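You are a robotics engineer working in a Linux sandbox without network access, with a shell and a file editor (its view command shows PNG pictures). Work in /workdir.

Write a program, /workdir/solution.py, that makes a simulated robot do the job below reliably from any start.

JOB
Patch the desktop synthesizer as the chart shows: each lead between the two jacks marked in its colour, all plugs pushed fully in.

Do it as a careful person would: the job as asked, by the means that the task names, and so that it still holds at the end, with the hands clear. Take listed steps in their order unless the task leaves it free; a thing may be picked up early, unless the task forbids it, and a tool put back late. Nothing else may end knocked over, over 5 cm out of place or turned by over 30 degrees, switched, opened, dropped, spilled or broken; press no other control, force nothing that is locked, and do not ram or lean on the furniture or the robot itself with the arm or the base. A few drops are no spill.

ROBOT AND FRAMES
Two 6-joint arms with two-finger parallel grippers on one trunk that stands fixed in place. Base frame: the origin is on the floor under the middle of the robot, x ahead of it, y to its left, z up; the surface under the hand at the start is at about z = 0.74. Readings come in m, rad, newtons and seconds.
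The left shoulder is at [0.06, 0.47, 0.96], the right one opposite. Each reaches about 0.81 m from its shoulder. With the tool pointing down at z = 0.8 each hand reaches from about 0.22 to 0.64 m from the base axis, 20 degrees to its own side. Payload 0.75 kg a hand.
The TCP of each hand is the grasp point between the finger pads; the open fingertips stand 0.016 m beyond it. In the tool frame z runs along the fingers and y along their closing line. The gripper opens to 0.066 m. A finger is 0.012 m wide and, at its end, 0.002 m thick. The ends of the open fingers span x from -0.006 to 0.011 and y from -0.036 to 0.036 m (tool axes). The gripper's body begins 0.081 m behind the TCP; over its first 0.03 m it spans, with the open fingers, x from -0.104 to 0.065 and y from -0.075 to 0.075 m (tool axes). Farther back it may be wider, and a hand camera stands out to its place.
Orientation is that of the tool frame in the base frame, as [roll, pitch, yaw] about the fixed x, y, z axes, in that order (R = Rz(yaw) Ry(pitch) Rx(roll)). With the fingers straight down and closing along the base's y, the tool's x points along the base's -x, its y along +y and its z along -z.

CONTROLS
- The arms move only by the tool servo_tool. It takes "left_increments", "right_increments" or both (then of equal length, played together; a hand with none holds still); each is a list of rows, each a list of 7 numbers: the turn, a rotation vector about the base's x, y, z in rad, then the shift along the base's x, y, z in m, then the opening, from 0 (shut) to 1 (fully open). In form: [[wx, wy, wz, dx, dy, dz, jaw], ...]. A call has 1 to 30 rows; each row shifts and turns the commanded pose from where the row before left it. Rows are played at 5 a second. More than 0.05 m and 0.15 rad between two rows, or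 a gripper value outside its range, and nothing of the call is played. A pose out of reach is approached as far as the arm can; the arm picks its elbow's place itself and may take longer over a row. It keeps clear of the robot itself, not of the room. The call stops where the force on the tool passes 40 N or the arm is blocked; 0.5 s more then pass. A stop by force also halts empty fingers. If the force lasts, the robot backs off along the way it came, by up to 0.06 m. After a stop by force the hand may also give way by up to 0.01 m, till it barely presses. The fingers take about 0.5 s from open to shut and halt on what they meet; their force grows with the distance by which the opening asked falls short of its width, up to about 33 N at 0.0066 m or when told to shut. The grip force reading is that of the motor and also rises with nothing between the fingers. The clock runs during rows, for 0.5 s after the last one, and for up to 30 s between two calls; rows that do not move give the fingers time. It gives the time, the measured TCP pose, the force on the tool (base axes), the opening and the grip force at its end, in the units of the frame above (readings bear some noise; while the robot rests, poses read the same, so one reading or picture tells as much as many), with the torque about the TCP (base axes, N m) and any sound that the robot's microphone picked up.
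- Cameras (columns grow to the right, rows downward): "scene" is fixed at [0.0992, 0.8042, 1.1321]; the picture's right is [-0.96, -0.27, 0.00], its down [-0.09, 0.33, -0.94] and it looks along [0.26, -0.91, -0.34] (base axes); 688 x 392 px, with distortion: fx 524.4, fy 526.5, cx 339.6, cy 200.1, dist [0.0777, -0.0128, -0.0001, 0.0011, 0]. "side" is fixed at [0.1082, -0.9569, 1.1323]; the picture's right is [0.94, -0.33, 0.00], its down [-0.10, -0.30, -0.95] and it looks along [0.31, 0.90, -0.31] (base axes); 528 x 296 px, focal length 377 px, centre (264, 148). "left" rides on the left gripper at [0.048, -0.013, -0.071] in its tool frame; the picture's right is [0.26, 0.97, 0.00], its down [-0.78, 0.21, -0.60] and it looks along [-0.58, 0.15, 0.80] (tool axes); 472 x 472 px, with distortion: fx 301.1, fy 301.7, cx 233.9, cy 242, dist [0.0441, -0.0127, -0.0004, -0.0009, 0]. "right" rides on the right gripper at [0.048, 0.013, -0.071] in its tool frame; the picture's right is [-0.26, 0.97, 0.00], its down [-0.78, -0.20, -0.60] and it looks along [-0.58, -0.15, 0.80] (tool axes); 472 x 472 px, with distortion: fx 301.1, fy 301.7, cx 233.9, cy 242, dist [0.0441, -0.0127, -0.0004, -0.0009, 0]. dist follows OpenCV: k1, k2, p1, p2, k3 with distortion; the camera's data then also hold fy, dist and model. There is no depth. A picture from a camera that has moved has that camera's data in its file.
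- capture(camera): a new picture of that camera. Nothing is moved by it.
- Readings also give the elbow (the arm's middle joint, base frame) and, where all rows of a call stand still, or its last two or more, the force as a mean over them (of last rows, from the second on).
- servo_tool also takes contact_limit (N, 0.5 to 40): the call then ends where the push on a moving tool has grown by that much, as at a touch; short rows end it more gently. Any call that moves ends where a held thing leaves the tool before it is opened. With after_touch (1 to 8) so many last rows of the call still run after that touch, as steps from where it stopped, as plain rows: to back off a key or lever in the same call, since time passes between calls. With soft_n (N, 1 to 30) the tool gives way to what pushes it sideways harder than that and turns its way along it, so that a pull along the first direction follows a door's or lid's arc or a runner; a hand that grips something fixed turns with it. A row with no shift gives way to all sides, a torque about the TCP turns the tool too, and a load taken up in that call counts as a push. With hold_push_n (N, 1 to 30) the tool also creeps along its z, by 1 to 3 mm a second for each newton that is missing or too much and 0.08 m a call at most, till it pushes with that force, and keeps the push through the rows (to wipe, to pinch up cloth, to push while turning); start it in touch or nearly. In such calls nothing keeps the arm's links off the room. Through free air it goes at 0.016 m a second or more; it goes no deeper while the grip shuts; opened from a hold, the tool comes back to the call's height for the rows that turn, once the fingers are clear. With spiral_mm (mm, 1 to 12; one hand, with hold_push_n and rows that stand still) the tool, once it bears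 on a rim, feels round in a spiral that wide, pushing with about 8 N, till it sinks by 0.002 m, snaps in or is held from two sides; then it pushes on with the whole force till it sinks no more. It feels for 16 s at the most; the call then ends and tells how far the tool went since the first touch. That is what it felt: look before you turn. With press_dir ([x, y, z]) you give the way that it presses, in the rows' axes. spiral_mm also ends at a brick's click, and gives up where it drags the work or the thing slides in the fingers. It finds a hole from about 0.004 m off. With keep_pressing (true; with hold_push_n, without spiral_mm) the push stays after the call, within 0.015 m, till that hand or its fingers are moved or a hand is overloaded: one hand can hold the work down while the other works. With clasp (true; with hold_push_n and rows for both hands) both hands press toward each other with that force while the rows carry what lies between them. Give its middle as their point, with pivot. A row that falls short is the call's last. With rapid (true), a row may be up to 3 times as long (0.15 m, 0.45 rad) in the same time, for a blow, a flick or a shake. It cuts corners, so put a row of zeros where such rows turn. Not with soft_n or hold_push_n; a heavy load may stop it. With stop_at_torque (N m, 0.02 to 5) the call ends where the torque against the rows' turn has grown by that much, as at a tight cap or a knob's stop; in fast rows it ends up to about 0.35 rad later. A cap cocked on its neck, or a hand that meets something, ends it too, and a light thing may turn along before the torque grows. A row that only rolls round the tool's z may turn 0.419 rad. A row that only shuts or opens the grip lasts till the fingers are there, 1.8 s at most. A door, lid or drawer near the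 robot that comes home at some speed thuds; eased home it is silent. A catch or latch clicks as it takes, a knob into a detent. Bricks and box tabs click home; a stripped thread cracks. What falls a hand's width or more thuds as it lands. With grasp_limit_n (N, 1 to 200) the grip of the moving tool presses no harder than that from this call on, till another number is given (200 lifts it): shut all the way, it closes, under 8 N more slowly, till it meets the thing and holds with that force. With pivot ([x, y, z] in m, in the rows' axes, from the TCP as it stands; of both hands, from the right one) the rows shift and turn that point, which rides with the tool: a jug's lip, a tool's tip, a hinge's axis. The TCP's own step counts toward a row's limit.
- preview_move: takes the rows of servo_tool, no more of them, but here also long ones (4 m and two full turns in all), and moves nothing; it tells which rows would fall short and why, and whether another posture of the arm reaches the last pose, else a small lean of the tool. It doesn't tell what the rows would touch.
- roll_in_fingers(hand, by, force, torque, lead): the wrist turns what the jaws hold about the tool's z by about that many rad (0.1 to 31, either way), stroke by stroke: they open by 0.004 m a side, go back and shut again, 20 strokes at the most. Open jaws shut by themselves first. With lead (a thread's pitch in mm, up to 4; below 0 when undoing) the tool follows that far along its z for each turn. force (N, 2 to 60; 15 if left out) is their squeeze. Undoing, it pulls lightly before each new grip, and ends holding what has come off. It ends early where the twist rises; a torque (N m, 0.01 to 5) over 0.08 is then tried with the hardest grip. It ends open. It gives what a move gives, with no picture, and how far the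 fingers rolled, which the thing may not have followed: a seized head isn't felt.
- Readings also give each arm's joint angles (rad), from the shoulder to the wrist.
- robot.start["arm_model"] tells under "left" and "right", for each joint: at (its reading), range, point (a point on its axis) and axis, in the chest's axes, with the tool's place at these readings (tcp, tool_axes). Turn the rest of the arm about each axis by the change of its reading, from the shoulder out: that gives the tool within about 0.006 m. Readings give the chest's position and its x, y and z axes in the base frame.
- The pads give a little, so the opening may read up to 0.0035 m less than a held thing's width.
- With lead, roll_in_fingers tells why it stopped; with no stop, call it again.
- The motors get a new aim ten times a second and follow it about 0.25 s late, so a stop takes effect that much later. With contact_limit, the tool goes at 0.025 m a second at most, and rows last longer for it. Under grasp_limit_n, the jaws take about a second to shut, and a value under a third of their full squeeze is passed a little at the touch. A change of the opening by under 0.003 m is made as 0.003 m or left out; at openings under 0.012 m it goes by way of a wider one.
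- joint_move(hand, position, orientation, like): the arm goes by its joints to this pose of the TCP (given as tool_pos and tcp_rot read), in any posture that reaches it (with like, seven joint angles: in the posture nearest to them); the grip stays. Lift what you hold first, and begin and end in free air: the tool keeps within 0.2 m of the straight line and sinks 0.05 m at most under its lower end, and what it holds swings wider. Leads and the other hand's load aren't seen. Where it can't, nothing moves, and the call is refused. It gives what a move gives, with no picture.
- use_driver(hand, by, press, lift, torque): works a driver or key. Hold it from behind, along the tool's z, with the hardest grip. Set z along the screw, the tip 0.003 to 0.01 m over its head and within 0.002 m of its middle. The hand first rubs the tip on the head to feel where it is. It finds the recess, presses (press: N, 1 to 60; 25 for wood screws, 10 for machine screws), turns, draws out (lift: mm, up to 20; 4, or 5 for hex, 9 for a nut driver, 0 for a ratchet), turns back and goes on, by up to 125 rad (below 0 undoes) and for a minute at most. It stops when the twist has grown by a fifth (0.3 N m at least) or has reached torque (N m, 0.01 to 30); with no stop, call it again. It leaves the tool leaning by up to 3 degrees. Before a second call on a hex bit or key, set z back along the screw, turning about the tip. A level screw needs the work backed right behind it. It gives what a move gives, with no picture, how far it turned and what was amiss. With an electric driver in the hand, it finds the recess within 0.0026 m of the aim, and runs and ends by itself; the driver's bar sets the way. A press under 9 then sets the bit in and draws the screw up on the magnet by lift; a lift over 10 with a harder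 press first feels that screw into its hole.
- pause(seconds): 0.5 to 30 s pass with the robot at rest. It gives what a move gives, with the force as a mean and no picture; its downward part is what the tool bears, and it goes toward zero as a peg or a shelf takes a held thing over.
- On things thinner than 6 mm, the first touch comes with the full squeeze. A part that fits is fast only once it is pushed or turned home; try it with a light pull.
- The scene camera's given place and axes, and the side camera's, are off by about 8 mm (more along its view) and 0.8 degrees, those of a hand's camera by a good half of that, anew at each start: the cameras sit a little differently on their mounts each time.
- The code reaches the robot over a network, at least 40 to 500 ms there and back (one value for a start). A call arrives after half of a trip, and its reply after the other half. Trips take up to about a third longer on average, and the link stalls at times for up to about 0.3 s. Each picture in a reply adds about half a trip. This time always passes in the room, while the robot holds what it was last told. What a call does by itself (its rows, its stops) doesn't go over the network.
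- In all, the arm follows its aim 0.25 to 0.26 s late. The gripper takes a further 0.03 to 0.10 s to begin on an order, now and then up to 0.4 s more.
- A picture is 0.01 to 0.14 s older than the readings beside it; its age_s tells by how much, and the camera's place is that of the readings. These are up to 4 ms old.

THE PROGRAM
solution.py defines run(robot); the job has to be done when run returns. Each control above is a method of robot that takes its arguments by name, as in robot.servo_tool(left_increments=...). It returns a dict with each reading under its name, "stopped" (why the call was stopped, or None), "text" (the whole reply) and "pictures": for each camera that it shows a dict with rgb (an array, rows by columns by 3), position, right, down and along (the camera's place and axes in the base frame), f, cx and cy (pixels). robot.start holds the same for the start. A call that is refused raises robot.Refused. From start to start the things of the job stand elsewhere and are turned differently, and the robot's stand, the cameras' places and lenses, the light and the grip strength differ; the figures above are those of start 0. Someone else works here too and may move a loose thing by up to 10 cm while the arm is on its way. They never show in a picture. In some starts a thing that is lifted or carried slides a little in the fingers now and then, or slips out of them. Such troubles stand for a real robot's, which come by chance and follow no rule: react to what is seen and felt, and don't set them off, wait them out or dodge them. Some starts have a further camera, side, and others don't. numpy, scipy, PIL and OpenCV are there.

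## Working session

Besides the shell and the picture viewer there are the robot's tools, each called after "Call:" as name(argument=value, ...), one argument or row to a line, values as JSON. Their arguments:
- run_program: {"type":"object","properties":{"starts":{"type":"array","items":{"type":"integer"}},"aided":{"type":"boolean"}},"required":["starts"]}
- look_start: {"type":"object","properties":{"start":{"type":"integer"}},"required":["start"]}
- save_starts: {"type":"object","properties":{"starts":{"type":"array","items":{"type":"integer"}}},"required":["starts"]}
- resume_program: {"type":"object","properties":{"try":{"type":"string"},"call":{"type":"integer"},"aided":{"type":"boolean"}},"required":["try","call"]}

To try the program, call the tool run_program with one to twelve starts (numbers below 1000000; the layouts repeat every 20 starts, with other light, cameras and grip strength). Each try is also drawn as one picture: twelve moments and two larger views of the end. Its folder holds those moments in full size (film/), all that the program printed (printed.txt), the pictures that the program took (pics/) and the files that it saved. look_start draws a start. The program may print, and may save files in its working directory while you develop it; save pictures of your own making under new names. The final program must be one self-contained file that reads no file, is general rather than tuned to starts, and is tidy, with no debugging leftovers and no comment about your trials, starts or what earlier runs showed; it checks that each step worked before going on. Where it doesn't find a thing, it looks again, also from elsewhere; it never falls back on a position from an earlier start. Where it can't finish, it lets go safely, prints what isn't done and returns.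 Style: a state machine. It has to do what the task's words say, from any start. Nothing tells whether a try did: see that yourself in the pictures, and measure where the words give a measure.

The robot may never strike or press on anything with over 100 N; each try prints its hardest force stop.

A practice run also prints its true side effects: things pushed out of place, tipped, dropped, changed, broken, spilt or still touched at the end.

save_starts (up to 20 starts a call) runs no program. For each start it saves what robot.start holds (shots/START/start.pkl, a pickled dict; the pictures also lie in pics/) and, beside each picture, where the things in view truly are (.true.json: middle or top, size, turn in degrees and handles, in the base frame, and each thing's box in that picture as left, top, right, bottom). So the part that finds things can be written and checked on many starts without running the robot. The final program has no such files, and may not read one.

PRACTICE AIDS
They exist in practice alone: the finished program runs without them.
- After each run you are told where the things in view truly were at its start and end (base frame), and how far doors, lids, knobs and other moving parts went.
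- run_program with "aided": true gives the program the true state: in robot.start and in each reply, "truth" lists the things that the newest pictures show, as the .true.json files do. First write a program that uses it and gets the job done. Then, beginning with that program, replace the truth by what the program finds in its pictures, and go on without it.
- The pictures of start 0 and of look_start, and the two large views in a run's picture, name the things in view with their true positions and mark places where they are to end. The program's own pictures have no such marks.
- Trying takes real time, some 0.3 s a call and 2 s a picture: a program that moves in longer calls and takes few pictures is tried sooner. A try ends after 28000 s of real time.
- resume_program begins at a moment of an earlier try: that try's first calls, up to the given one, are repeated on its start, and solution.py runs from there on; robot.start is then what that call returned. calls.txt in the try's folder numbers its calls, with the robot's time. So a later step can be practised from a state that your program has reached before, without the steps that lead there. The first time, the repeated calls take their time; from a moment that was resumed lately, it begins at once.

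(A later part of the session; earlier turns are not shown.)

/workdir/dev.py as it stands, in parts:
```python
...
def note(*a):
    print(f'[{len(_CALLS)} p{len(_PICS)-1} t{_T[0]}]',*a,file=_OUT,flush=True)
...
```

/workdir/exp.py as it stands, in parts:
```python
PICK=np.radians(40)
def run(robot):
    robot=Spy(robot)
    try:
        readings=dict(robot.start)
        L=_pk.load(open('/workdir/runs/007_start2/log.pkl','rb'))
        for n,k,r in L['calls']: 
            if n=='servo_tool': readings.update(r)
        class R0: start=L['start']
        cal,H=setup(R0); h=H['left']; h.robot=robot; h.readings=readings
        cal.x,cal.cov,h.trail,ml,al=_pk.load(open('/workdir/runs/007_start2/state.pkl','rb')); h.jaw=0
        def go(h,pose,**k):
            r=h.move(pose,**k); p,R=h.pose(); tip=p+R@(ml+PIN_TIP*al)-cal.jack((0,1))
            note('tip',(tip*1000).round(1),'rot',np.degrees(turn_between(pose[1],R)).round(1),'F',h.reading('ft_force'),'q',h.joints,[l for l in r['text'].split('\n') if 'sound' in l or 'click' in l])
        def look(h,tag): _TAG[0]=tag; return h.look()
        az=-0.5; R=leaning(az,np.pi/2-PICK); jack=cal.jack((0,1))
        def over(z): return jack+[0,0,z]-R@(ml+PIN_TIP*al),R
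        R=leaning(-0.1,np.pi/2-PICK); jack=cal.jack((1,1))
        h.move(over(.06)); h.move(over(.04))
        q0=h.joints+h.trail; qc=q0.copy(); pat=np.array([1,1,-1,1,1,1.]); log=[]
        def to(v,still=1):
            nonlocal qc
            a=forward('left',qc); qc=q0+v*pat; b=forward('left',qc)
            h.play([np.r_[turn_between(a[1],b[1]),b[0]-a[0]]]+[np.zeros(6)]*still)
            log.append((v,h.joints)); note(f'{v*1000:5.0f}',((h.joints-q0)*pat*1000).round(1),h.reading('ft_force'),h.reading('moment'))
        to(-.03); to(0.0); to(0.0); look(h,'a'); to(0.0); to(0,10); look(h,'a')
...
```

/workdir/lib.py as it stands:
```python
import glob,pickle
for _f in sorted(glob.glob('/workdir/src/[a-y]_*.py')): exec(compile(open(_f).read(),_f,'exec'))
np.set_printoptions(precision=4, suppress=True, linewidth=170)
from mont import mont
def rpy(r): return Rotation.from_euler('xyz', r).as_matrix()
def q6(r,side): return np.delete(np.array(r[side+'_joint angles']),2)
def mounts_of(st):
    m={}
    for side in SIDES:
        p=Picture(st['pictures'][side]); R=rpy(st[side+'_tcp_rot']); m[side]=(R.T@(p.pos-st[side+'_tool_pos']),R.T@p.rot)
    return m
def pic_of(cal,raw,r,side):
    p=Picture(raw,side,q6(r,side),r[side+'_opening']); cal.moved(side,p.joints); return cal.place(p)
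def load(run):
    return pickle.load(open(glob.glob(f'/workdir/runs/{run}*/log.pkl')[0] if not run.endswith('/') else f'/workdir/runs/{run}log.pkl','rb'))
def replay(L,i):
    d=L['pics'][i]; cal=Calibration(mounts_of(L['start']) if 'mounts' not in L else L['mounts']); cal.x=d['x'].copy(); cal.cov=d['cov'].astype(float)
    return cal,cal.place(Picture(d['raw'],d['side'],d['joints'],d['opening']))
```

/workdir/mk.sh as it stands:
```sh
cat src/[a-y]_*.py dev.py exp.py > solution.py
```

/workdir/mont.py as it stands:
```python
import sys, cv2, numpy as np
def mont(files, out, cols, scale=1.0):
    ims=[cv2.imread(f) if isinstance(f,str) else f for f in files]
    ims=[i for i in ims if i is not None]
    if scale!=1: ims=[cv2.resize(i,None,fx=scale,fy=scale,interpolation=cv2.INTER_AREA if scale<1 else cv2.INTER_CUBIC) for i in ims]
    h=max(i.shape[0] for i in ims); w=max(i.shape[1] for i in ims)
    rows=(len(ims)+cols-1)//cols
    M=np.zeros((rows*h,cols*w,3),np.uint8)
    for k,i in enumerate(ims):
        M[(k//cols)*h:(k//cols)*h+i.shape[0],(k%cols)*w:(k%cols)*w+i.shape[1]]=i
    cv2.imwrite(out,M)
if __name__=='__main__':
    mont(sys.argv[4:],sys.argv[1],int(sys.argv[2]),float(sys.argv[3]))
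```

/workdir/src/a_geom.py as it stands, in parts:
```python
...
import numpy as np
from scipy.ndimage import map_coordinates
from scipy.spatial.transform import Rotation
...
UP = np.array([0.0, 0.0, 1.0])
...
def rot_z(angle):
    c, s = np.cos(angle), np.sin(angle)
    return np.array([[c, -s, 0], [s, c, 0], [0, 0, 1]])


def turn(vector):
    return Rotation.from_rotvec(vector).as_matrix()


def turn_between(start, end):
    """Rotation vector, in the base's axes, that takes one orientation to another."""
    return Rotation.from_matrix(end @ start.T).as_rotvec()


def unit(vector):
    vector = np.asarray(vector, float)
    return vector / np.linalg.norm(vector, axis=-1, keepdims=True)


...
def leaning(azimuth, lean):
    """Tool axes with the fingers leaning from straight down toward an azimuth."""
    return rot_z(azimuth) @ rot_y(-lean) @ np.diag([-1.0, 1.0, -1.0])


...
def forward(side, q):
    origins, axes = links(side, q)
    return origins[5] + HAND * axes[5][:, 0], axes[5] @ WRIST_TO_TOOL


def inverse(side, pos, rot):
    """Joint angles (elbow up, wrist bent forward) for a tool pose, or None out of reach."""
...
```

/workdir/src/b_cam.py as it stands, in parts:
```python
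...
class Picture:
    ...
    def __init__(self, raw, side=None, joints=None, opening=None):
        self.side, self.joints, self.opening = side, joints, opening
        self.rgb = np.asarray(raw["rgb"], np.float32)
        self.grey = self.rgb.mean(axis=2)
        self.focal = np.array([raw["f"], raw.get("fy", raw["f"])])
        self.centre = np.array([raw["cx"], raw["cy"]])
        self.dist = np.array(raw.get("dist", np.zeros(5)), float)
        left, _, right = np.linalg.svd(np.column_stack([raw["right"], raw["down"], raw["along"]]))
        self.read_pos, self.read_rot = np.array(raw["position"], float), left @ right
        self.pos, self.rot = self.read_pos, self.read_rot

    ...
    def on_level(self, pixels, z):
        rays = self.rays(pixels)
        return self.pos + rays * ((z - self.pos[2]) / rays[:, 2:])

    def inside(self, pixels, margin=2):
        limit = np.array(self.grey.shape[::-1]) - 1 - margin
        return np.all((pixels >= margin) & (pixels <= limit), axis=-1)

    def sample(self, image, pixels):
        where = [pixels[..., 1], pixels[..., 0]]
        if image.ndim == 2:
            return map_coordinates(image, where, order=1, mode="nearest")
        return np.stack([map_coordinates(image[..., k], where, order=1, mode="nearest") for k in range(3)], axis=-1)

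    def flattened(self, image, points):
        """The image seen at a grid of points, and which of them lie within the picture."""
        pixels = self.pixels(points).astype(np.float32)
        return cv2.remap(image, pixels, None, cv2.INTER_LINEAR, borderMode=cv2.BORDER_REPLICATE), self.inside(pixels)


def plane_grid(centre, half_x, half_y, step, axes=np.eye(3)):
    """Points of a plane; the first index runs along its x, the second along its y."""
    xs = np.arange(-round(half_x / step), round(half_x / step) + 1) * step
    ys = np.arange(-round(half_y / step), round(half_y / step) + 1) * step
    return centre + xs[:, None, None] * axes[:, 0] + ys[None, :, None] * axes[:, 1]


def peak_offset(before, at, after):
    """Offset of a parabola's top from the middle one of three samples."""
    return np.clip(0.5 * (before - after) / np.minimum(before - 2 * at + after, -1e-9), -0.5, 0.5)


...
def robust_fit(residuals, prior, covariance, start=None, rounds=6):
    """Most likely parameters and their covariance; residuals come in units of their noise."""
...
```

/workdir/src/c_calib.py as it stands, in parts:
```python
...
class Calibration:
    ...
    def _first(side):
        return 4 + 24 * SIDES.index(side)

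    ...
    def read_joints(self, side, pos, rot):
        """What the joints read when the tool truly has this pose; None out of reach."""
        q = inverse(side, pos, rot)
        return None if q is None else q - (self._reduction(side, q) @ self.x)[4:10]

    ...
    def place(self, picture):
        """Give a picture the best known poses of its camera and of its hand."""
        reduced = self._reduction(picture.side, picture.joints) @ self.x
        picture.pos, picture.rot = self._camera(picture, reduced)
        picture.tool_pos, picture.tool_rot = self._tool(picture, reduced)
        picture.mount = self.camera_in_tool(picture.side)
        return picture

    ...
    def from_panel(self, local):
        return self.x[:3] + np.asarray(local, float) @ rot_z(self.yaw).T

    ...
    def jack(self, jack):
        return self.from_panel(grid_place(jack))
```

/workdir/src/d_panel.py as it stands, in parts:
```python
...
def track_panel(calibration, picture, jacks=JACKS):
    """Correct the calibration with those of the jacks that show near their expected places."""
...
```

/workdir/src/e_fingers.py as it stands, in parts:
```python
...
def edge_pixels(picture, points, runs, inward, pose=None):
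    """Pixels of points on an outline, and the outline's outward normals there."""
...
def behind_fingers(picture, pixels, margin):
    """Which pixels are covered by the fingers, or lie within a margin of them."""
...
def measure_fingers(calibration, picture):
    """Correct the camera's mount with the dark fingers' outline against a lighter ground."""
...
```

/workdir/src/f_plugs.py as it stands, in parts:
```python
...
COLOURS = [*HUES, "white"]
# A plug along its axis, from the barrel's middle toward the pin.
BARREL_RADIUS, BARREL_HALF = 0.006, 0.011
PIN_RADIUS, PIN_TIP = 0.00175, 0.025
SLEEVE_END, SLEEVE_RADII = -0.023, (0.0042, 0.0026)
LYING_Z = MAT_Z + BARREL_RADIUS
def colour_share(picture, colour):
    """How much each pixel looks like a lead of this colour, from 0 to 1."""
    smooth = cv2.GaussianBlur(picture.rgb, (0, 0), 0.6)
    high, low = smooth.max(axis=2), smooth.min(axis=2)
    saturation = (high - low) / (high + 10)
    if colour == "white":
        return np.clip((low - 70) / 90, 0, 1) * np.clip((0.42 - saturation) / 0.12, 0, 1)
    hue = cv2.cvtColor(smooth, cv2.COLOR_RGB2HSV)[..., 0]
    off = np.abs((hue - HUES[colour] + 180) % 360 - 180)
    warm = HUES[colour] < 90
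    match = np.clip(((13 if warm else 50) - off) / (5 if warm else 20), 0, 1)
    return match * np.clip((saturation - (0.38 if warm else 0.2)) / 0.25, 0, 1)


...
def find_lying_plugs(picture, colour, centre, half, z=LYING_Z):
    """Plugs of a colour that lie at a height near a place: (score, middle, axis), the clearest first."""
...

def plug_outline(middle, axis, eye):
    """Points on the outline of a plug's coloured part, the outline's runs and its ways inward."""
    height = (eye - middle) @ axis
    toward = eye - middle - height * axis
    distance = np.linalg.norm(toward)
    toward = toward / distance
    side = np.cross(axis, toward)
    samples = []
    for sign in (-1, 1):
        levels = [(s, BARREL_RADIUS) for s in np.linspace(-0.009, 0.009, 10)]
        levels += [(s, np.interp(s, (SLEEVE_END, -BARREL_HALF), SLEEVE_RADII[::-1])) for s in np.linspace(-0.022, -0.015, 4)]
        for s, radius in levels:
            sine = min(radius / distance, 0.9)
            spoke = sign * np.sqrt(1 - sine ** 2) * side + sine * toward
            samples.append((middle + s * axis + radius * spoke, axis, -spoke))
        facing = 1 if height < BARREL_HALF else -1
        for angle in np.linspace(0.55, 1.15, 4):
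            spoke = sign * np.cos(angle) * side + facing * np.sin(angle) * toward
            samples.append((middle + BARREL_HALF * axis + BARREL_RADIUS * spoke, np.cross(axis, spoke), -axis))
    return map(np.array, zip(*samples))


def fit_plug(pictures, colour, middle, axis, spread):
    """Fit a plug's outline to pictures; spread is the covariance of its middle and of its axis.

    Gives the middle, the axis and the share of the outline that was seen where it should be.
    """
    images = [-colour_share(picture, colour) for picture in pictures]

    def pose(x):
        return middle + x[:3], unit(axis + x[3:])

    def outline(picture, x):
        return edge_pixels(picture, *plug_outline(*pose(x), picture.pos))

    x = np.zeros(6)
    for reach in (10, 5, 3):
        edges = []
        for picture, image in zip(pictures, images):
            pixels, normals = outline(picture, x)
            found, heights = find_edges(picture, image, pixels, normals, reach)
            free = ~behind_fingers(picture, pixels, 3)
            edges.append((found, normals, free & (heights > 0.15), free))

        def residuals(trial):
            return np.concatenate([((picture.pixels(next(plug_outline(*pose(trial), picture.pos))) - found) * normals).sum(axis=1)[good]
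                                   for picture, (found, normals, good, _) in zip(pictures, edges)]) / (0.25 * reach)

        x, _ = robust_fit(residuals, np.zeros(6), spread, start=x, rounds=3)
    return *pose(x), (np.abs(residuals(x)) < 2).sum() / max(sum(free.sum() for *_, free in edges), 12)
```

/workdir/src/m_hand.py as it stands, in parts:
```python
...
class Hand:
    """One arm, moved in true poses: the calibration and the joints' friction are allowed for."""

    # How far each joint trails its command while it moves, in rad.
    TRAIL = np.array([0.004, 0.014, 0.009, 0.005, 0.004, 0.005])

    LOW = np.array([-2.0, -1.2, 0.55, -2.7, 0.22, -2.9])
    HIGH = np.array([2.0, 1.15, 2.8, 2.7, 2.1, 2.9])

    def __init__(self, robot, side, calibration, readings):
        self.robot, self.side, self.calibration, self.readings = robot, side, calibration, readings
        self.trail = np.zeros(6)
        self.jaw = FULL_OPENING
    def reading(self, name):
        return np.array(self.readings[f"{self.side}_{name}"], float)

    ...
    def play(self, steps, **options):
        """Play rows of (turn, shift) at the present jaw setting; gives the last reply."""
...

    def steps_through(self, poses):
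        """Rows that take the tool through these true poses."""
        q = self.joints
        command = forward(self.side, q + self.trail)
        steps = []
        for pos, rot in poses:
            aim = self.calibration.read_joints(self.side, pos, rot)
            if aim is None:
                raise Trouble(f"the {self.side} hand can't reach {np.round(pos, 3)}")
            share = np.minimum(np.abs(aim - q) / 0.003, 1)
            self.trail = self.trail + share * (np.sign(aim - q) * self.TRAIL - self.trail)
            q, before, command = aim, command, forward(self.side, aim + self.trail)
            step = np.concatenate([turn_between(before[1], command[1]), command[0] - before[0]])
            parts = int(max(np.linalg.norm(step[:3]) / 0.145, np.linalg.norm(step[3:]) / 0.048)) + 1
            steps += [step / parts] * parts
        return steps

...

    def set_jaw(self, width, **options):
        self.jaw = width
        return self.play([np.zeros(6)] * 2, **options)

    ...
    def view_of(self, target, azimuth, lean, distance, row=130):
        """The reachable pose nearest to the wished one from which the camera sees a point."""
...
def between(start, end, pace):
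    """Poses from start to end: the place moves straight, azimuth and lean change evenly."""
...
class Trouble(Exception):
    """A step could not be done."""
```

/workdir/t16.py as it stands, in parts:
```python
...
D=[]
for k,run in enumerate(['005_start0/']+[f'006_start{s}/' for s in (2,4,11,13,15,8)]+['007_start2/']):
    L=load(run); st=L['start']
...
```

```bash
cd /workdir && python3 - <<'E'
s=open('src/f_plugs.py').read()
a=s.index("def fit_plug(")
s=s[:a]+'''def plug_edges(picture, share, pixels, normals, reach):
    """Along each normal, the sharpest change where the plug's colour ends: its pixel, and if it is clear."""
    offsets = np.arange(-reach - 3, reach + 3.01, 0.5)
    line = pixels[:, None] + offsets[None, :, None] * normals[:, None]
    colours, shares = picture.sample(picture.smooth, line), picture.sample(share, line)
    change = np.linalg.norm(colours[:, 7:-5] - colours[:, 5:-7], axis=2)
    fading = np.clip(shares[:, :-12] - shares[:, 12:], 0, 1)
    peaks = (change[:, 1:-1] >= change[:, :-2]) & (change[:, 1:-1] >= change[:, 2:])
    worth = peaks * (np.sqrt(change) * fading)[:, 1:-1]
    rows, best = np.arange(len(pixels)), worth.argmax(axis=1) + 1
    index = best + peak_offset(*(change[rows, best + k] for k in (-1, 0, 1)))
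    clear = (worth.max(axis=1) > 1.0) & (change[rows, best] > 6) & picture.inside(pixels)
    return pixels + (0.5 * index - reach)[:, None] * normals, clear


def fit_plug(pictures, colour, middle, axis, spread):
    """Fit a plug's outline to pictures; spread is the covariance of its middle and of its axis.

    Gives the middle, the axis and the share of the outline that was seen where it should be.
    """
    shares = [colour_share(picture, colour) for picture in pictures]

    def pose(x):
        return middle + x[:3], unit(axis + x[3:])

    x = np.zeros(6)
    for reach in (10, 5, 3):
        edges = []
        for picture, share in zip(pictures, shares):
            pixels, normals = edge_pixels(picture, *plug_outline(*pose(x), picture.pos))
            found, clear = plug_edges(picture, share, pixels, normals, reach)
            free = ~behind_fingers(picture, pixels, 2)
            edges.append((found, normals, free & clear, free))

        def residuals(trial):
            return np.concatenate([((picture.pixels(next(plug_outline(*pose(trial), picture.pos))) - found) * normals).sum(axis=1)[good]
                                   for picture, (found, normals, good, _) in zip(pictures, edges)]) / (0.2 * reach)

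        x, _ = robust_fit(residuals, np.zeros(6), spread, start=x, rounds=3)
    return *pose(x), (np.abs(residuals(x)) < 2).sum() / max(sum(free.sum() for *_, free in edges), 12)
'''
s=s.replace('''    smooth = cv2.GaussianBlur(picture.rgb, (0, 0), 0.6)
''','''    smooth = picture.smooth
''')
open('src/f_plugs.py','w').write(s)
s=open('src/b_cam.py').read()
s=s.replace('''        self.grey = self.rgb.mean(axis=2)
''','''        self.grey = self.rgb.mean(axis=2)
        self.smooth = cv2.GaussianBlur(self.rgb, (0, 0), 0.7)
''')
open('src/b_cam.py','w').write(s)
E
cat > t18.py <<'E'
from lib import *
ims=[];Z={}
for run in ['005_start0/']+[f'006_start{s}/' for s in (2,4,11,13,15,8)]:
    L=load(run)
    for i,d in enumerate(L['pics']):
        if d['tag']=='fingers' and d['opening']>.06:
            cal,p=replay(L,i); measure_fingers(cal,p); out=[]
            for c in COLOURS:
                for sc,m,a in find_lying_plugs(p,c,p.on_level([p.centre],LYING_Z)[0],.15):
                    if a[0]>-.9 or sc<.8: continue
                    m2,a2,q=fit_plug([p],c,m,a,np.diag(np.array([.01,.01,.02,.1,.1,.001])**2))
                    out.append(f'{c[0]}{(m2-m)[2]*1000:.1f}')
                    if sc>.88 and c in('red','orange'):
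                        g=plane_grid(m2,.035,.008,.0001,np.c_[a2,np.cross(UP,a2),UP]); ims.append(p.flattened(p.rgb,g)[0]); Z[len(ims)]=run
            print(run,p.side,out)
ims=np.array(ims); ims=ims[[k for k in range(len(ims)) if Z[k+1]!='005_start0/']]
im=np.hstack([ims.mean(0)]+list(ims[::4]))[:,:,::-1].astype(np.uint8).copy()
for s in range(-35,36,5): cv2.line(im,(0,350+s*10),(30,350+s*10),(255,255,255)); cv2.putText(im,str(s),(0,348+s*10),0,.4,(255,255,255))
cv2.imwrite('v/a.png',im)
E
python3 t18.py
```

```text
005_start0/ left ['r-8.2', 'r-5.0', 'g-4.2', 'w-29.5']
005_start0/ right ['o-5.4', 'o-3.9', 'y-2.1', 'b-2.3']
006_start2/ left ['r-11.6', 'r-11.9', 'g-10.6', 'w-23.0']
006_start2/ right ['o-6.4', 'o-10.3', 'y-4.6', 'y-7.1', 'b-14.6', 'b-8.4']
006_start4/ left ['r-13.0', 'r-10.5', 'g-8.1', 'g-9.9']
006_start4/ right ['o-9.0', 'o-11.0', 'y-6.7', 'y-8.7', 'b-11.6', 'b-13.8']
006_start11/ left ['r-13.1', 'r-13.8', 'g-11.7', 'g-12.8', 'w-26.1']
006_start11/ right ['o-5.1', 'o-6.8', 'y-3.6', 'y-6.2', 'b-7.4', 'b-11.6']
006_start13/ left ['r-12.0', 'r-11.9', 'g-11.5']
006_start13/ right ['o-9.1', 'o-7.6', 'y-5.3', 'b-8.0']
006_start15/ left ['r-11.1', 'r-11.0', 'g-8.9', 'g-6.4', 'w-27.4']
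006_start15/ right ['o-10.3', 'o-8.3', 'y-4.4', 'y-8.1', 'b-12.3', 'b-15.8']
006_start8/ left ['r-9.6', 'r-10.4', 'g-7.4', 'w-25.1']
006_start8/ right ['o-9.5', 'o-5.9', 'y-3.9', 'y-5.7', 'b-10.5', 'b-14.7']
```

View /workdir/v/a.png

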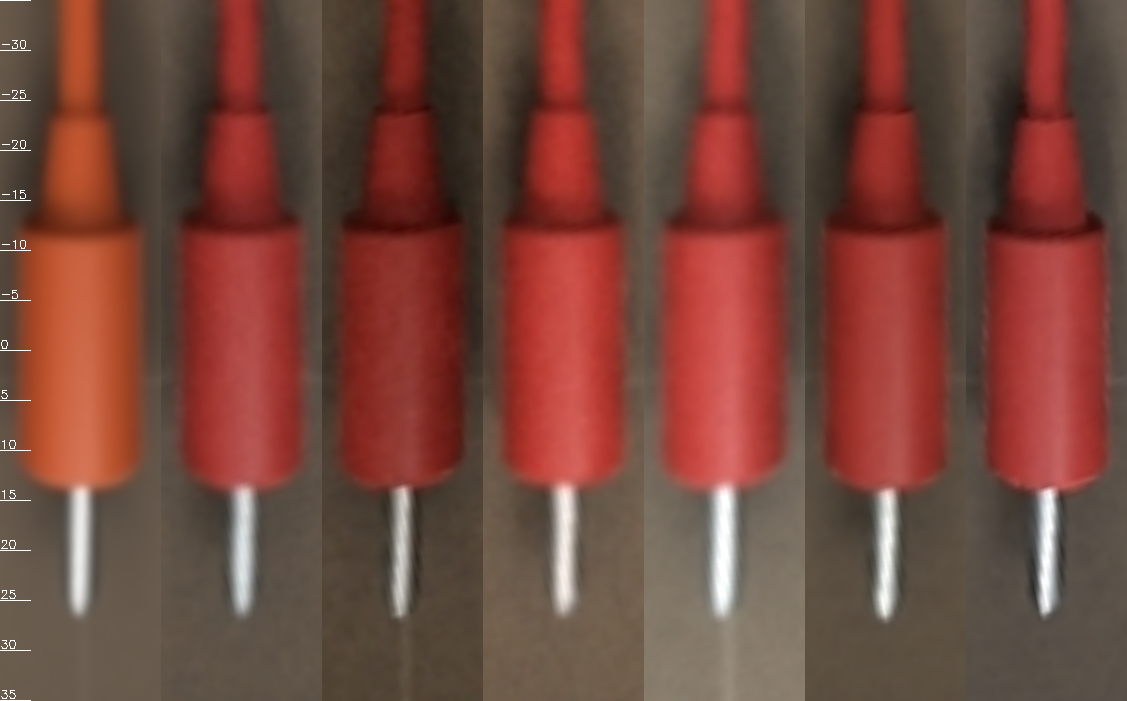

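```bash
cd /workdir && cat > t19.py <<'E'
from lib import *
L=load('008'); _,_,_,ml,al=pickle.load(open('runs/007_start2/state.pkl','rb'))
for i in (0,1,2):
    cal,p=replay(L,i); p0=p.pos.copy(); r0=p.rot.copy(); c0=cal.x[:4].copy()
    track_panel(cal,p); print('cam shift',(p.pos-p0)*1000,np.degrees(turn_between(r0,p.rot)),'panel',(cal.x[:4]-c0)*1000, cal.x[:4],cal.jack((0,1)))
    t=p.on_level([[250.5,103.7]],cal.x[2])[0]
    print(p.tool_rot.T@(t-p.tool_pos), ml+PIN_TIP*al, (t-cal.jack((0,1)))*1000,'cam h',p.pos[2]-cal.x[2])
L=load('007')
for i in range(len(L['pics'])):
    cal,p=replay(L,i); f=cal._first('left')
    T=[np.array(t['centre']) for t in L['pics'][i]['truth'] if t['name']=='red patch plug']
    print(i,L['pics'][i]['tag'],p.tool_pos,T[1] if len(T)>1 else None,p.tool_rot.T@(T[-1]-p.tool_pos),np.degrees(cal.x[f:f+6]+cal.x[f+18:f+24]).round(1))
E
python3 t19.py
```

```text
cam shift [ 0.0316 -0.8112  1.2381] [-0.0697 -0.1552 -0.1502] panel [ 0.0379  0.2906  0.1695 -1.7106] [ 0.4473 -0.0363  0.7928 -0.0126] [0.4489 0.0887 0.7928]
[0.0248 0.     0.0347] [0.0256 0.0005 0.0268] [ 5.8607 -4.9554  0.    ] cam h 0.053103887290961826
cam shift [-0.0821 -0.6274  1.4071] [-0.0587 -0.1569 -0.167 ] panel [ 0.0338  0.3389  0.0922 -1.9596] [ 0.4473 -0.0362  0.7927 -0.0129] [0.4489 0.0888 0.7927]
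[ 0.0261 -0.0007  0.0277] [0.0256 0.0005 0.0268] [-0.75   -3.5448  0.    ] cam h 0.04986378006444436
cam shift [-0.0851 -0.7052  1.7333] [-0.1017 -0.173  -0.1717] panel [ 0.1454  0.4924  0.052  -1.4081] [ 0.4474 -0.0361  0.7927 -0.0123] [0.4489 0.0889 0.7927]
[ 0.0265 -0.001   0.0258] [0.0256 0.0005 0.0268] [-1.7422 -4.3394  0.    ] cam h 0.04829745264448648
0 locate [0.3542 0.0273 0.9923] [0.338 0.226 0.755] [-0.0099  0.1939  0.2415] [0. 0. 0. 0. 0. 0.]
1 cal [0.3571 0.0312 0.9321] [0.338 0.226 0.755] [0.1571 0.1805 0.1115] [-0.  -0.1 -0.1  0.8 -0.3  0.1]
2 cal [0.442  0.1047 0.9088] [0.338 0.226 0.755] [0.0424 0.1215 0.1806] [ 0.  -0.  -0.3  0.7 -0.4  1.2]
3 plugs [0.3977 0.2466 0.8271] [0.338 0.226 0.755] [-0.0013 -0.02    0.0938] [ 0.  -0.3 -0.1  0.7 -0.2  2.5]
4 pre [0.3476 0.2189 0.7955] [0.338 0.226 0.755] [-0.0187  0.0068  0.0372] [ 0.   0.  -0.2  1.  -0.5  1.9]
5 pre [0.3525 0.2223 0.7758] [0.338 0.226 0.755] [-0.002   0.0036  0.0253] [ 0.   0.  -0.2  1.  -0.4  2.1]
6 down [0.3522 0.2215 0.7602] [0.338 0.226 0.755] [0.0075 0.0044 0.0131] [ 0.   0.  -0.2  1.  -0.5  2.1]
7 down [0.3515 0.2219 0.7579] [0.338 0.226 0.755] [0.0085 0.0039 0.011 ] [ 0.   0.  -0.2  1.  -0.5  2.1]
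8 held [0.3516 0.2215 0.7578] [0.339 0.225 0.755] [0.0079 0.0034 0.0103] [ 0.   0.  -0.2  1.  -0.5  2.1]
9 held [0.3504 0.2237 0.8115] [0.337 0.228 0.809] [0.0086 0.0042 0.0107] [ 0.   0.  -0.2  1.  -0.5  2.1]
10 held [0.443  0.0856 0.8925] [0.454 0.082 0.884] [-0.0009  0.0023  0.0142] [ 0.   0.  -0.2  0.9 -0.5  2.1]
11 over [0.4428 0.0857 0.8922] [0.454 0.082 0.884] [-0.0012  0.0023  0.0141] [ 0.   0.  -0.2  0.9 -0.5  2.1]
12 over [0.4415 0.088  0.8593] [0.452 0.087 0.849] [0.0018 0.0042 0.014 ] [ 0.1  0.  -0.8  0.8 -0.7  2.7]
13 over [0.4452 0.0918 0.8372] [0.454 0.093 0.825] [0.0047 0.0052 0.0133] [ 0.2  0.  -1.4  0.5 -0.4  2.9]
```

```bash
cd /workdir && cat > t20.py <<'E'
from lib import *
L=load('010'); C=[(k,r) for n,k,r in L['calls'] if n=='servo_tool'][2:]
pos=np.zeros(3);R=np.eye(3); p0=None
for k,r in C:
    for row in k['left_increments']: pos=pos+row[3:6]; R=turn(row[:3])@R
    p=np.array(r['left_tool_pos']); Rr=rpy(r['left_tcp_rot'])
    if p0 is None: p0=p-pos; R0=R.T@Rr
    print(((p-p0-pos)*1000).round(1),(turn_between(R@R0,Rr)*1000).round(0),(np.delete(r['left_joint angles'],2)*1000),((inverse('left',p,Rr)-np.delete(r['left_joint angles'],2))*1000).round(0))
E
python3 t20.py
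```

```text
[0. 0. 0.] [-0. -0. -0.] [ 1025.   627.  1564. -1173.   742.  1688.] [-1. -0. -0.  1.  1. -0.]
[-1.5  1.6  9.5] [ -4.  -8. -15.] [ 1054.   627.  1555. -1147.   764.  1709.] [-0.  0.  1. -4. -0.  4.]
[-1.4  1.4  9.6] [ -4.  -8. -15.] [ 1054.   627.  1555. -1147.   764.  1709.] [-0.  1.  0. -3.  0.  3.]
[-1.2  1.2  9.8] [ -5.  -7. -15.] [ 1054.   628.  1553. -1147.   764.  1709.] [-1. -1.  2. -3. -1.  3.]
[-1.1  1.  10.3] [ -5.  -7. -15.] [ 1054.   628.  1552. -1147.   764.  1709.] [-1. -1.  1. -1. -1.  0.]
[-1.5 -0.8  9.7] [ -9. -12. -10.] [ 1052.   628.  1552. -1154.   766.  1714.] [ 1.  1. -1. -4. -1.  4.]
[-1.  -0.7  9. ] [-11. -10.  -4.] [ 1049.   628.  1552. -1157.   764.  1714.] [-0.  1. -2.  0.  1.  1.]
[-1.7 -1.9  7.6] [ -3.  -8. -10.] [ 1047.   628.  1552. -1157.   761.  1698.] [-0.  1. -3.  1.  2.  1.]
[-0.7 -1.1  6.3] [-2. -7. -5.] [ 1040.   628.  1552. -1157.   759.  1695.] [ 1.  1. -1. -1.  1.  1.]
[-1.1 -1.3  4.1] [  1. -10. -11.] [ 1038.   628.  1559. -1169.   754.  1695.] [-0.  0.  1. -6. -2.  5.]
[-1.6 -0.9  2.1] [ 0. -6. -4.] [ 1035.   628.  1560. -1169.   752.  1695.] [-0.  0.  2. -5. -0.  5.]
[-1.2 -1.3  0.6] [ 4. -2. -9.] [ 1030.   627.  1562. -1171.   745.  1682.] [-1.  0.  1. -1. -1.  2.]
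[-0.3 -0.6 -0.1] [ 4. -0. -5.] [ 1023.   625.  1564. -1171.   742.  1676.] [ 0.  0.  1. -2. -1.  3.]
[-1.6 -1.   0.2] [  5.  -2. -10.] [ 1023.   620.  1573. -1182.   737.  1679.] [-1. -1.  1. -1. -2.  0.]
[-0.9 -1.1  0.4] [  5.   0. -11.] [ 1016.   614.  1576. -1182.   730.  1667.] [-0.  1. -1.  1. -0.  0.]
[-1.1 -1.3  0.4] [ 3.  2. -9.] [ 1012.   611.  1578. -1180.   726.  1662.] [ 0.  0.  0. -2. -0.  2.]
[-0.8 -1.6 -0.3] [  7.  -3. -12.] [ 1011.   611.  1581. -1194.   724.  1662.] [-2. -1.  1. -1. -1.  1.]
[-0.2 -0.2  0.8] [  8.  -2. -13.] [ 1009.   609.  1583. -1190.   723.  1662.] [ 1.  1. -1. -1.  2.  1.]
[0.1 2.3 1.1] [  7.   2. -10.] [ 1011.   609.  1583. -1180.   726.  1662.] [-1. -1.  2. -2. -1.  4.]
[-0.   2.3  2.5] [ 10.  -0. -14.] [ 1014.   609.  1583. -1178.   730.  1663.] [ 1. -0. -1. -2. -0.  1.]
[-0.2  2.3  4.2] [  9.  -4. -17.] [ 1019.   607.  1581. -1178.   731.  1669.] [-0.  1.  1. -2.  1.  1.]
[0.8 2.3 6.9] [  2.  -4. -12.] [ 1021.   607.  1576. -1171.   737.  1674.] [ 0.  2. -1. -1.  1.  0.]
[0.9 2.5 8. ] [  0.  -5. -13.] [ 1025.   607.  1574. -1171.   738.  1681.] [-0.  2. -1.  2.  2. -2.]
[ 1.3  2.5 10.7] [-5. -7. -7.] [ 1028.   609.  1566. -1157.   747.  1681.] [ 1.  0.  1. -5.  1.  3.]
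[ 0.7  2.1 11.6] [ -3.  -9. -16.] [ 1033.   611.  1566. -1157.   750.  1682.] [ 0. -2.  2. -6. -3.  4.]
[ 0.5  1.9 11.1] [ -3.  -8. -12.] [ 1038.   616.  1560. -1154.   756.  1688.] [ 0. -0.  1. -2. -0.  3.]
[-0.2  1.7 11. ] [ -2.  -8. -11.] [ 1044.   620.  1557. -1152.   761.  1695.] [ 0.  0. -1.  1.  1.  0.]
[ 0.3  2.7 10.6] [  1.  -8. -15.] [ 1045.   623.  1557. -1152.   761.  1698.] [ 1. -1.  0.  1.  1. -0.]
[ 0.2  2.1 10.7] [ -3.  -9. -10.] [ 1051.   628.  1552. -1147.   770.  1707.] [ 0. -0. -1. -0. -2.  1.]
[ 0.7  2.2 11.1] [ -2.  -9. -11.] [ 1052.   628.  1550. -1147.   770.  1707.] [-1.  1. -1.  1. -1. -1.]
[ 0.3  2.3 10.8] [ -1.  -9. -10.] [ 1052.   630.  1548. -1143.   771.  1707.] [ 1. -0.  0. -2.  0.  1.]
[ 0.3  2.1 10.7] [ -1.  -9. -13.] [ 1054.   632.  1546. -1143.   771.  1707.] [-0. -1.  3. -3. -1.  2.]
[ 0.7  2.2 11.1] [ -2. -11. -12.] [ 1054.   632.  1546. -1143.   771.  1709.] [ 1. -0.  1. -3.  1.  3.]
[ 0.5  1.6 11.8] [ -2. -11. -13.] [ 1056.   632.  1546. -1143.   773.  1710.] [ 0.  0. -2. -0.  1. -0.]
[ 0.2  1.5 -0.5] [ 4. -2. -6.] [ 1004.   606.  1590. -1197.   721.  1670.] [ 0. -0.  0. -2. -1.  3.]
[-1.9  0.7 10.6] [ -4. -11. -17.] [ 1056.   627.  1555. -1152.   764.  1712.] [-0. -1.  1. -2.  1.  2.]
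```

```bash
cd /workdir && python3 - <<'E'
s=open('src/m_hand.py').read()
a=s.index("    def steps_through("); b=s.index("    def set_jaw(")
s=s[:a]+'''    def aim_for(self, pose):
        q = self.calibration.read_joints(self.side, *pose)
        if q is None:
            raise Trouble(f"the {self.side} hand can't reach {np.round(pose[0], 3)}")
        return q

    def steps_through(self, aims):
        """Rows that take the joints through these readings, leading each by its friction."""
        turning = self.joints
        command = forward(self.side, turning + self.trail)
        steps = []
        for aim in aims:
            going = (np.abs(aim - turning) > 0.001) | ((aim - turning) * self.trail > 0)
            self.trail = np.where(going, np.sign(aim - turning) * self.TRAIL, self.trail)
            turning = np.where(going, aim, turning)
            before, command = command, forward(self.side, aim + self.trail)
            step = np.concatenate([turn_between(before[1], command[1]), command[0] - before[0]])
            parts = int(max(np.linalg.norm(step[:3]) / 0.145, np.linalg.norm(step[3:]) / 0.048)) + 1
            steps += [step / parts] * parts
        return steps

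    def move(self, *waypoints, pace=0.025, **options):
        """Go through true poses along straight lines; pace is the distance per row."""
        poses, here = [], self.pose()
        for waypoint in waypoints:
            poses += between(here, waypoint, pace)
            here = waypoint
        return self.play(self.steps_through([self.aim_for(pose) for pose in poses]) + [np.zeros(6)], **options)

    def settle(self, pose):
        """Come down onto a pose with every joint under way, so that friction acts alike each time."""
        aim = self.aim_for(pose)
        above = self.aim_for((pose[0] + 0.008 * UP, pose[1])) - aim
        above = np.sign(above) * np.maximum(np.abs(above), 0.007)
        return self.play(self.steps_through([aim + share * above for share in (1, 1, 0.6, 0.3, 0)]) + [np.zeros(6)])

'''+s[b:]
s=s.replace("TRAIL = np.array([0.004, 0.014, 0.009, 0.005, 0.004, 0.005])","TRAIL = np.array([0.0033, 0.0135, 0.008, 0.003, 0.0025, 0.003])")
open('src/m_hand.py','w').write(s)
s=open('src/f_plugs.py').read()
s=s.replace("def plug_outline(middle, axis, eye):","def plug_outline(middle, axis, eye, thinning=0.0):")
s=s.replace("samples.append((middle + s * axis + radius * spoke, axis, -spoke))","samples.append((middle + s * axis + (radius - thinning) * spoke, axis, -spoke))")
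s=s.replace("BARREL_RADIUS, BARREL_HALF = 0.006, 0.011","BARREL_RADIUS, BARREL_HALF = 0.006, 0.0112").replace("0.00175, 0.025","0.00175, 0.0257").replace("-0.023, (0.0042, 0.0026)","-0.0223, (0.0042, 0.0028)")
s=s.replace("np.linspace(-0.022, -0.015, 4)","np.linspace(-0.021, -0.014, 5)")
a=s.index("    def pose(x):")
s=s[:a]+'''    def pose(x):
        return middle + x[:3], unit(axis + x[3:6])

    def outline(x, k):
        return plug_outline(*pose(x), pictures[k].pos, x[6 + k])

    # Shade makes the plug look a little thinner, by an amount of its own in each picture.
    x = prior = np.concatenate([np.zeros(6), np.full(len(pictures), 0.0003)])
    spread = block_diag(spread, 0.0004 ** 2 * np.eye(len(pictures)))
    for reach in (10, 5, 3):
        edges = []
        for k, picture in enumerate(pictures):
            pixels, normals = edge_pixels(picture, *outline(x, k))
            found, clear = plug_edges(picture, shares[k], pixels, normals, reach)
            free = ~behind_fingers(picture, pixels, 2)
            edges.append((found, normals, free & clear))

        def residuals(trial):
            return np.concatenate([((pictures[k].pixels(next(outline(trial, k))) - found) * normals).sum(axis=1)[good]
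                                   for k, (found, normals, good) in enumerate(edges)]) / (0.2 * reach)

        x, left = robust_fit(residuals, prior, spread, start=x, rounds=3)
    return *pose(x), (np.abs(residuals(x)) < 2).sum()
'''
open('src/f_plugs.py','w').write(s)
s=open('src/a_geom.py').read()
s=s.replace("from scipy.ndimage","from scipy.linalg import block_diag\nfrom scipy.ndimage")
open('src/a_geom.py','w').write(s)
s=open('exp.py').read()
s=s.replace("h.readings=readings\n","h.readings=readings; o=H['right']; o.robot=robot; o.readings=readings\n")
a=s.index("        R=leaning(-0.1,"); b=s.index("    except")
s=s[:a]+'''        R=leaning(-0.1,np.pi/2-PICK); J=(1,1); jack=cal.jack(J)
        h.move(over(.06)); h.move(over(.02))
        o.move(o.view_of(cal.from_panel([0,-0.08,0]),0.5,0.3,0.28,150)); note(track_panel(cal,look(o,'cal')))
        o.move(o.view_of(cal.from_panel([-0.115,-0.28,-0.036]),0,-0.3,0.2,150)); note(measure_fingers(cal,look(o,'cal')))
        o.move((np.array([0.35,-0.25,0.98]),leaning(0.8,0.3)),o.view_of(jack+[0,0,.015],1.2,0.65,0.22,130)); note(track_panel(cal,look(o,'cal')),o.joints)
        ml=ml-0.000*al
        def measure(tag):
            nonlocal ml,al,jack
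            P=[look(h,tag),look(o,tag)]; n=[len(track_panel(cal,p)) for p in P]; P=[cal.place(p) for p in P]; jack=cal.jack(J)
            tp,tr=P[0].tool_pos,P[0].tool_rot
            m,a,q=fit_plug(P,'red',tp+tr@ml,tr@al,np.diag(np.array([.002,.002,.002,.1,.1,.1])**2))
            ml,al=tr.T@(m-tp),tr.T@a; tip=(m+PIN_TIP*a-jack)@rot_z(-0.1)*1000
            note(tag,n,q,'ml',(ml*1000).round(1),al.round(3),'a',a.round(3),'tip',tip.round(1),'F',h.reading('ft_force')); return tip
        for off in ((2.5,0),(0,2),(-1.5,0),(0,0)):
            d=rot_z(-0.1)@np.r_[off,0]/1000
            for k in range(4):
                pos,_=over(.003); h.settle((pos+d,R)); tip=measure('hover')
                if np.linalg.norm(tip[:2]-off)<.6: break
            h.play([np.r_[0,0,0,0,0,-.002]]*4+[np.zeros(6)]); tip=measure('down')
            if off!=(0,0): p,_=h.pose(); h.move((p+[0,0,.012],R),pace=.005)
'''+s[b:]
open('exp.py','w').write(s)
E
sh mk.sh
```

```text
(no output)
```

Call:
resume_program(
  try="007_start2",
  call=31,
  aided=true,
)

```text
start 2: the program ran to its end; ended at 125 s after 71 calls; force stops 0; side effects: patch red b is still touched; picture: runs/011_start2/film.png
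truly, at the start (base frame, m): green patch lead middle [0.47, 0.312, 0.751]; green patch plug middle [0.34, 0.331, 0.755], turned -91.0 degrees; green patch plug middle [0.339, 0.296, 0.755], turned -91.0 degrees; red patch lead middle [0.469, 0.242, 0.751]; red patch plug middle [0.339, 0.261, 0.755], turned -91.0 degrees; red patch plug middle [0.338, 0.226, 0.755], turned -91.0 degrees; white patch lead middle [0.469, 0.172, 0.751]; white patch plug middle [0.338, 0.191, 0.755], turned -91.0 degrees; white patch plug middle [0.338, 0.156, 0.755], turned -91.0 degrees; yellow patch lead middle [0.464, -0.248, 0.751]; yellow patch plug middle [0.333, -0.229, 0.755], turned -91.0 degrees; yellow patch plug middle [0.333, -0.264, 0.755], turned -91.0 degrees; orange patch lead middle [0.463, -0.318, 0.751]; orange patch plug middle [0.332, -0.299, 0.755], turned -91.0 degrees; orange patch plug middle [0.332, -0.334, 0.755], turned -91.0 degrees; blue patch lead middle [0.462, -0.388, 0.751]
truly, at the end (base frame, m): green patch lead middle [0.47, 0.312, 0.751]; green patch plug middle [0.34, 0.331, 0.755], turned -91.0 degrees; green patch plug middle [0.339, 0.296, 0.755], turned -91.0 degrees; red patch lead middle [0.477, 0.146, 0.794]; red patch plug middle [0.341, 0.266, 0.755], turned -98.0 degrees; red patch plug middle [0.456, 0.041, 0.815], turned -100.0 degrees; white patch lead middle [0.469, 0.172, 0.751]; white patch plug middle [0.338, 0.191, 0.755], turned -91.0 degrees; white patch plug middle [0.338, 0.156, 0.755], turned -91.0 degrees; yellow patch lead middle [0.463, -0.248, 0.751]; yellow patch plug middle [0.333, -0.229, 0.755], turned -91.0 degrees; yellow patch plug middle [0.332, -0.264, 0.755], turned -91.0 degrees; orange patch lead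 middle [0.463, -0.318, 0.751]; orange patch plug middle [0.332, -0.299, 0.755], turned -91.0 degrees; orange patch plug middle [0.332, -0.334, 0.755], turned -91.0 degrees; blue patch lead middle [0.462, -0.388, 0.751]
```

```bash
cd /workdir && cat runs/011_start2/out.txt
```

```text
[4 p0 t46.1] [(0, 2), (1, 2), (2, 2), (3, 1), (3, 2), (4, 1), (4, 2), (5, 1), (5, 2), (3, 0)]
[6 p1 t49.3] True
[8 p2 t54.7] [(0, 1), (0, 2), (1, 1), (1, 2), (2, 1), (3, 0)] [ 0.7817  0.4229  1.6188  0.5049  0.5345 -0.8155]
[11 p4 t57.3] hover [2, 6] 42 ml [ 5.8 -0.5 11. ] [ 0.8   -0.012  0.6  ] a [-0.043 -0.023 -0.999] tip [6.6 5.2 9.1] F [0.6 1.  4.8]
[14 p6 t60.5] hover [2, 5] 41 ml [ 5.7 -0.5 11.1] [ 0.794 -0.008  0.608] a [-0.048 -0.009 -0.999] tip [6.4 5.  4.3] F [1.5 1.9 3.8]
[17 p8 t63.9] hover [4, 3] 43 ml [ 5.4 -0.4 11.7] [ 0.783 -0.004  0.622] a [-0.026  0.023 -0.999] tip [-5.7 -5.9 -0.1] F [-2.3  5.4  3.2]
[20 p10 t67.2] hover [3, 4] 44 ml [ 5.5 -0.4 11.6] [ 0.787 -0.007  0.617] a [-0.033 -0.002 -0.999] tip [-2.1 -4.3  1. ] F [ 0.7 -4.   0.7]
[23 p12 t70.3] down [3, 4] 45 ml [ 5.5 -0.3 11.6] [ 0.788 -0.     0.616] a [-0.026 -0.001 -1.   ] tip [-0.2 -4.1 -0.1] F [-2.4  0.8  7.2]
[27 p14 t75.2] hover [3, 4] 45 ml [ 5.6 -0.4 11.7] [ 0.788 -0.008  0.615] a [-0.038 -0.002 -0.999] tip [-3.1 -1.9  4.4] F [ 1.  -4.1 -0.4]
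[30 p16 t78.5] hover [3, 4] 45 ml [ 5.7 -0.4 11.7] [ 0.791 -0.009  0.612] a [-0.035  0.001 -0.999] tip [-1.8  0.1  5.1] F [-2.  -1.6  1.5]
[33 p18 t81.8] hover [3, 3] 43 ml [ 5.6 -0.4 11.9] [ 0.791 -0.011  0.611] a [-0.042 -0.012 -0.999] tip [-1.6  0.   3.7] F [-1.6 -3.   1.3]
[36 p20 t85.1] hover [3, 3] 42 ml [ 5.5 -0.4 11.4] [ 0.791 -0.007  0.612] a [-0.042 -0.013 -0.999] tip [2.9 6.4 2.6] F [-1.3 -2.1  1.3]
[39 p22 t88.3] down [3, 3] 42 ml [ 5.5 -0.4 11.6] [ 0.795 -0.01   0.606] a [-0.045 -0.024 -0.999] tip [ 4.6  7.1 -0.3] F [-1.7 -0.7  5. ]
[43 p24 t93.1] hover [3, 4] 43 ml [ 5.7 -0.5 11.4] [ 0.797 -0.011  0.604] a [-0.045 -0.015 -0.999] tip [1.3 4.4 6. ] F [ 1.1 -1.5  0.9]
[46 p26 t96.4] hover [4, 3] 44 ml [ 5.5 -0.4 11.6] [ 0.786 -0.005  0.618] a [-0.028 -0.005 -1.   ] tip [-6.5 -8.   5.1] F [-0.8  1.7  2.4]
[49 p28 t99.7] hover [3, 4] 42 ml [ 5.6 -0.4 11.7] [ 0.788 -0.005  0.615] a [-0.036  0.003 -0.999] tip [-3.1 -2.2  3.6] F [-0.2 -2.5  2.3]
[52 p30 t102.9] hover [3, 3] 46 ml [ 5.6 -0.4 11.7] [ 0.79  -0.009  0.613] a [-0.038 -0.007 -0.999] tip [-1.9  0.1  2.6] F [-0.5 -1.7  1.9]
[55 p32 t105.8] down [3, 4] 41 ml [ 5.6 -0.5 11.5] [ 0.789 -0.003  0.614] a [-0.03  -0.009 -1.   ] tip [ 0.3  1.1 -1.1] F [-1.1  0.5  5.3]
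[59 p34 t110.8] hover [3, 3] 44 ml [ 5.6 -0.4 11.4] [ 0.788 -0.007  0.616] a [-0.031 -0.009 -0.999] tip [-1.5 -0.8  2.7] F [ 2.6 -5.3  0.1]
[62 p36 t114.1] hover [3, 4] 45 ml [ 5.6 -0.4 11.7] [ 0.789 -0.007  0.614] a [-0.039  0.003 -0.999] tip [-1.  -1.   3.8] F [ 0.7 -4.4 -0.5]
[65 p38 t117.4] hover [3, 4] 42 ml [ 5.7 -0.4 11.9] [ 0.784 -0.011  0.621] a [-0.028 -0.003 -1.   ] tip [-0.9 -0.1  4. ] F [ 0.1 -3.7  0.9]
[68 p40 t120.6] hover [3, 4] 43 ml [ 5.7 -0.4 11.8] [ 0.787 -0.011  0.617] a [-0.031 -0.005 -1.   ] tip [-0.3 -0.5  4.3] F [-0.8 -0.4  0.6]
[71 p42 t123.7] down [3, 3] 43 ml [ 5.6 -0.5 11.4] [ 0.791 -0.007  0.611] a [-0.035 -0.02  -0.999] tip [ 0.9  0.3 -0.1] F [-0.2 -1.2  3.4]
```

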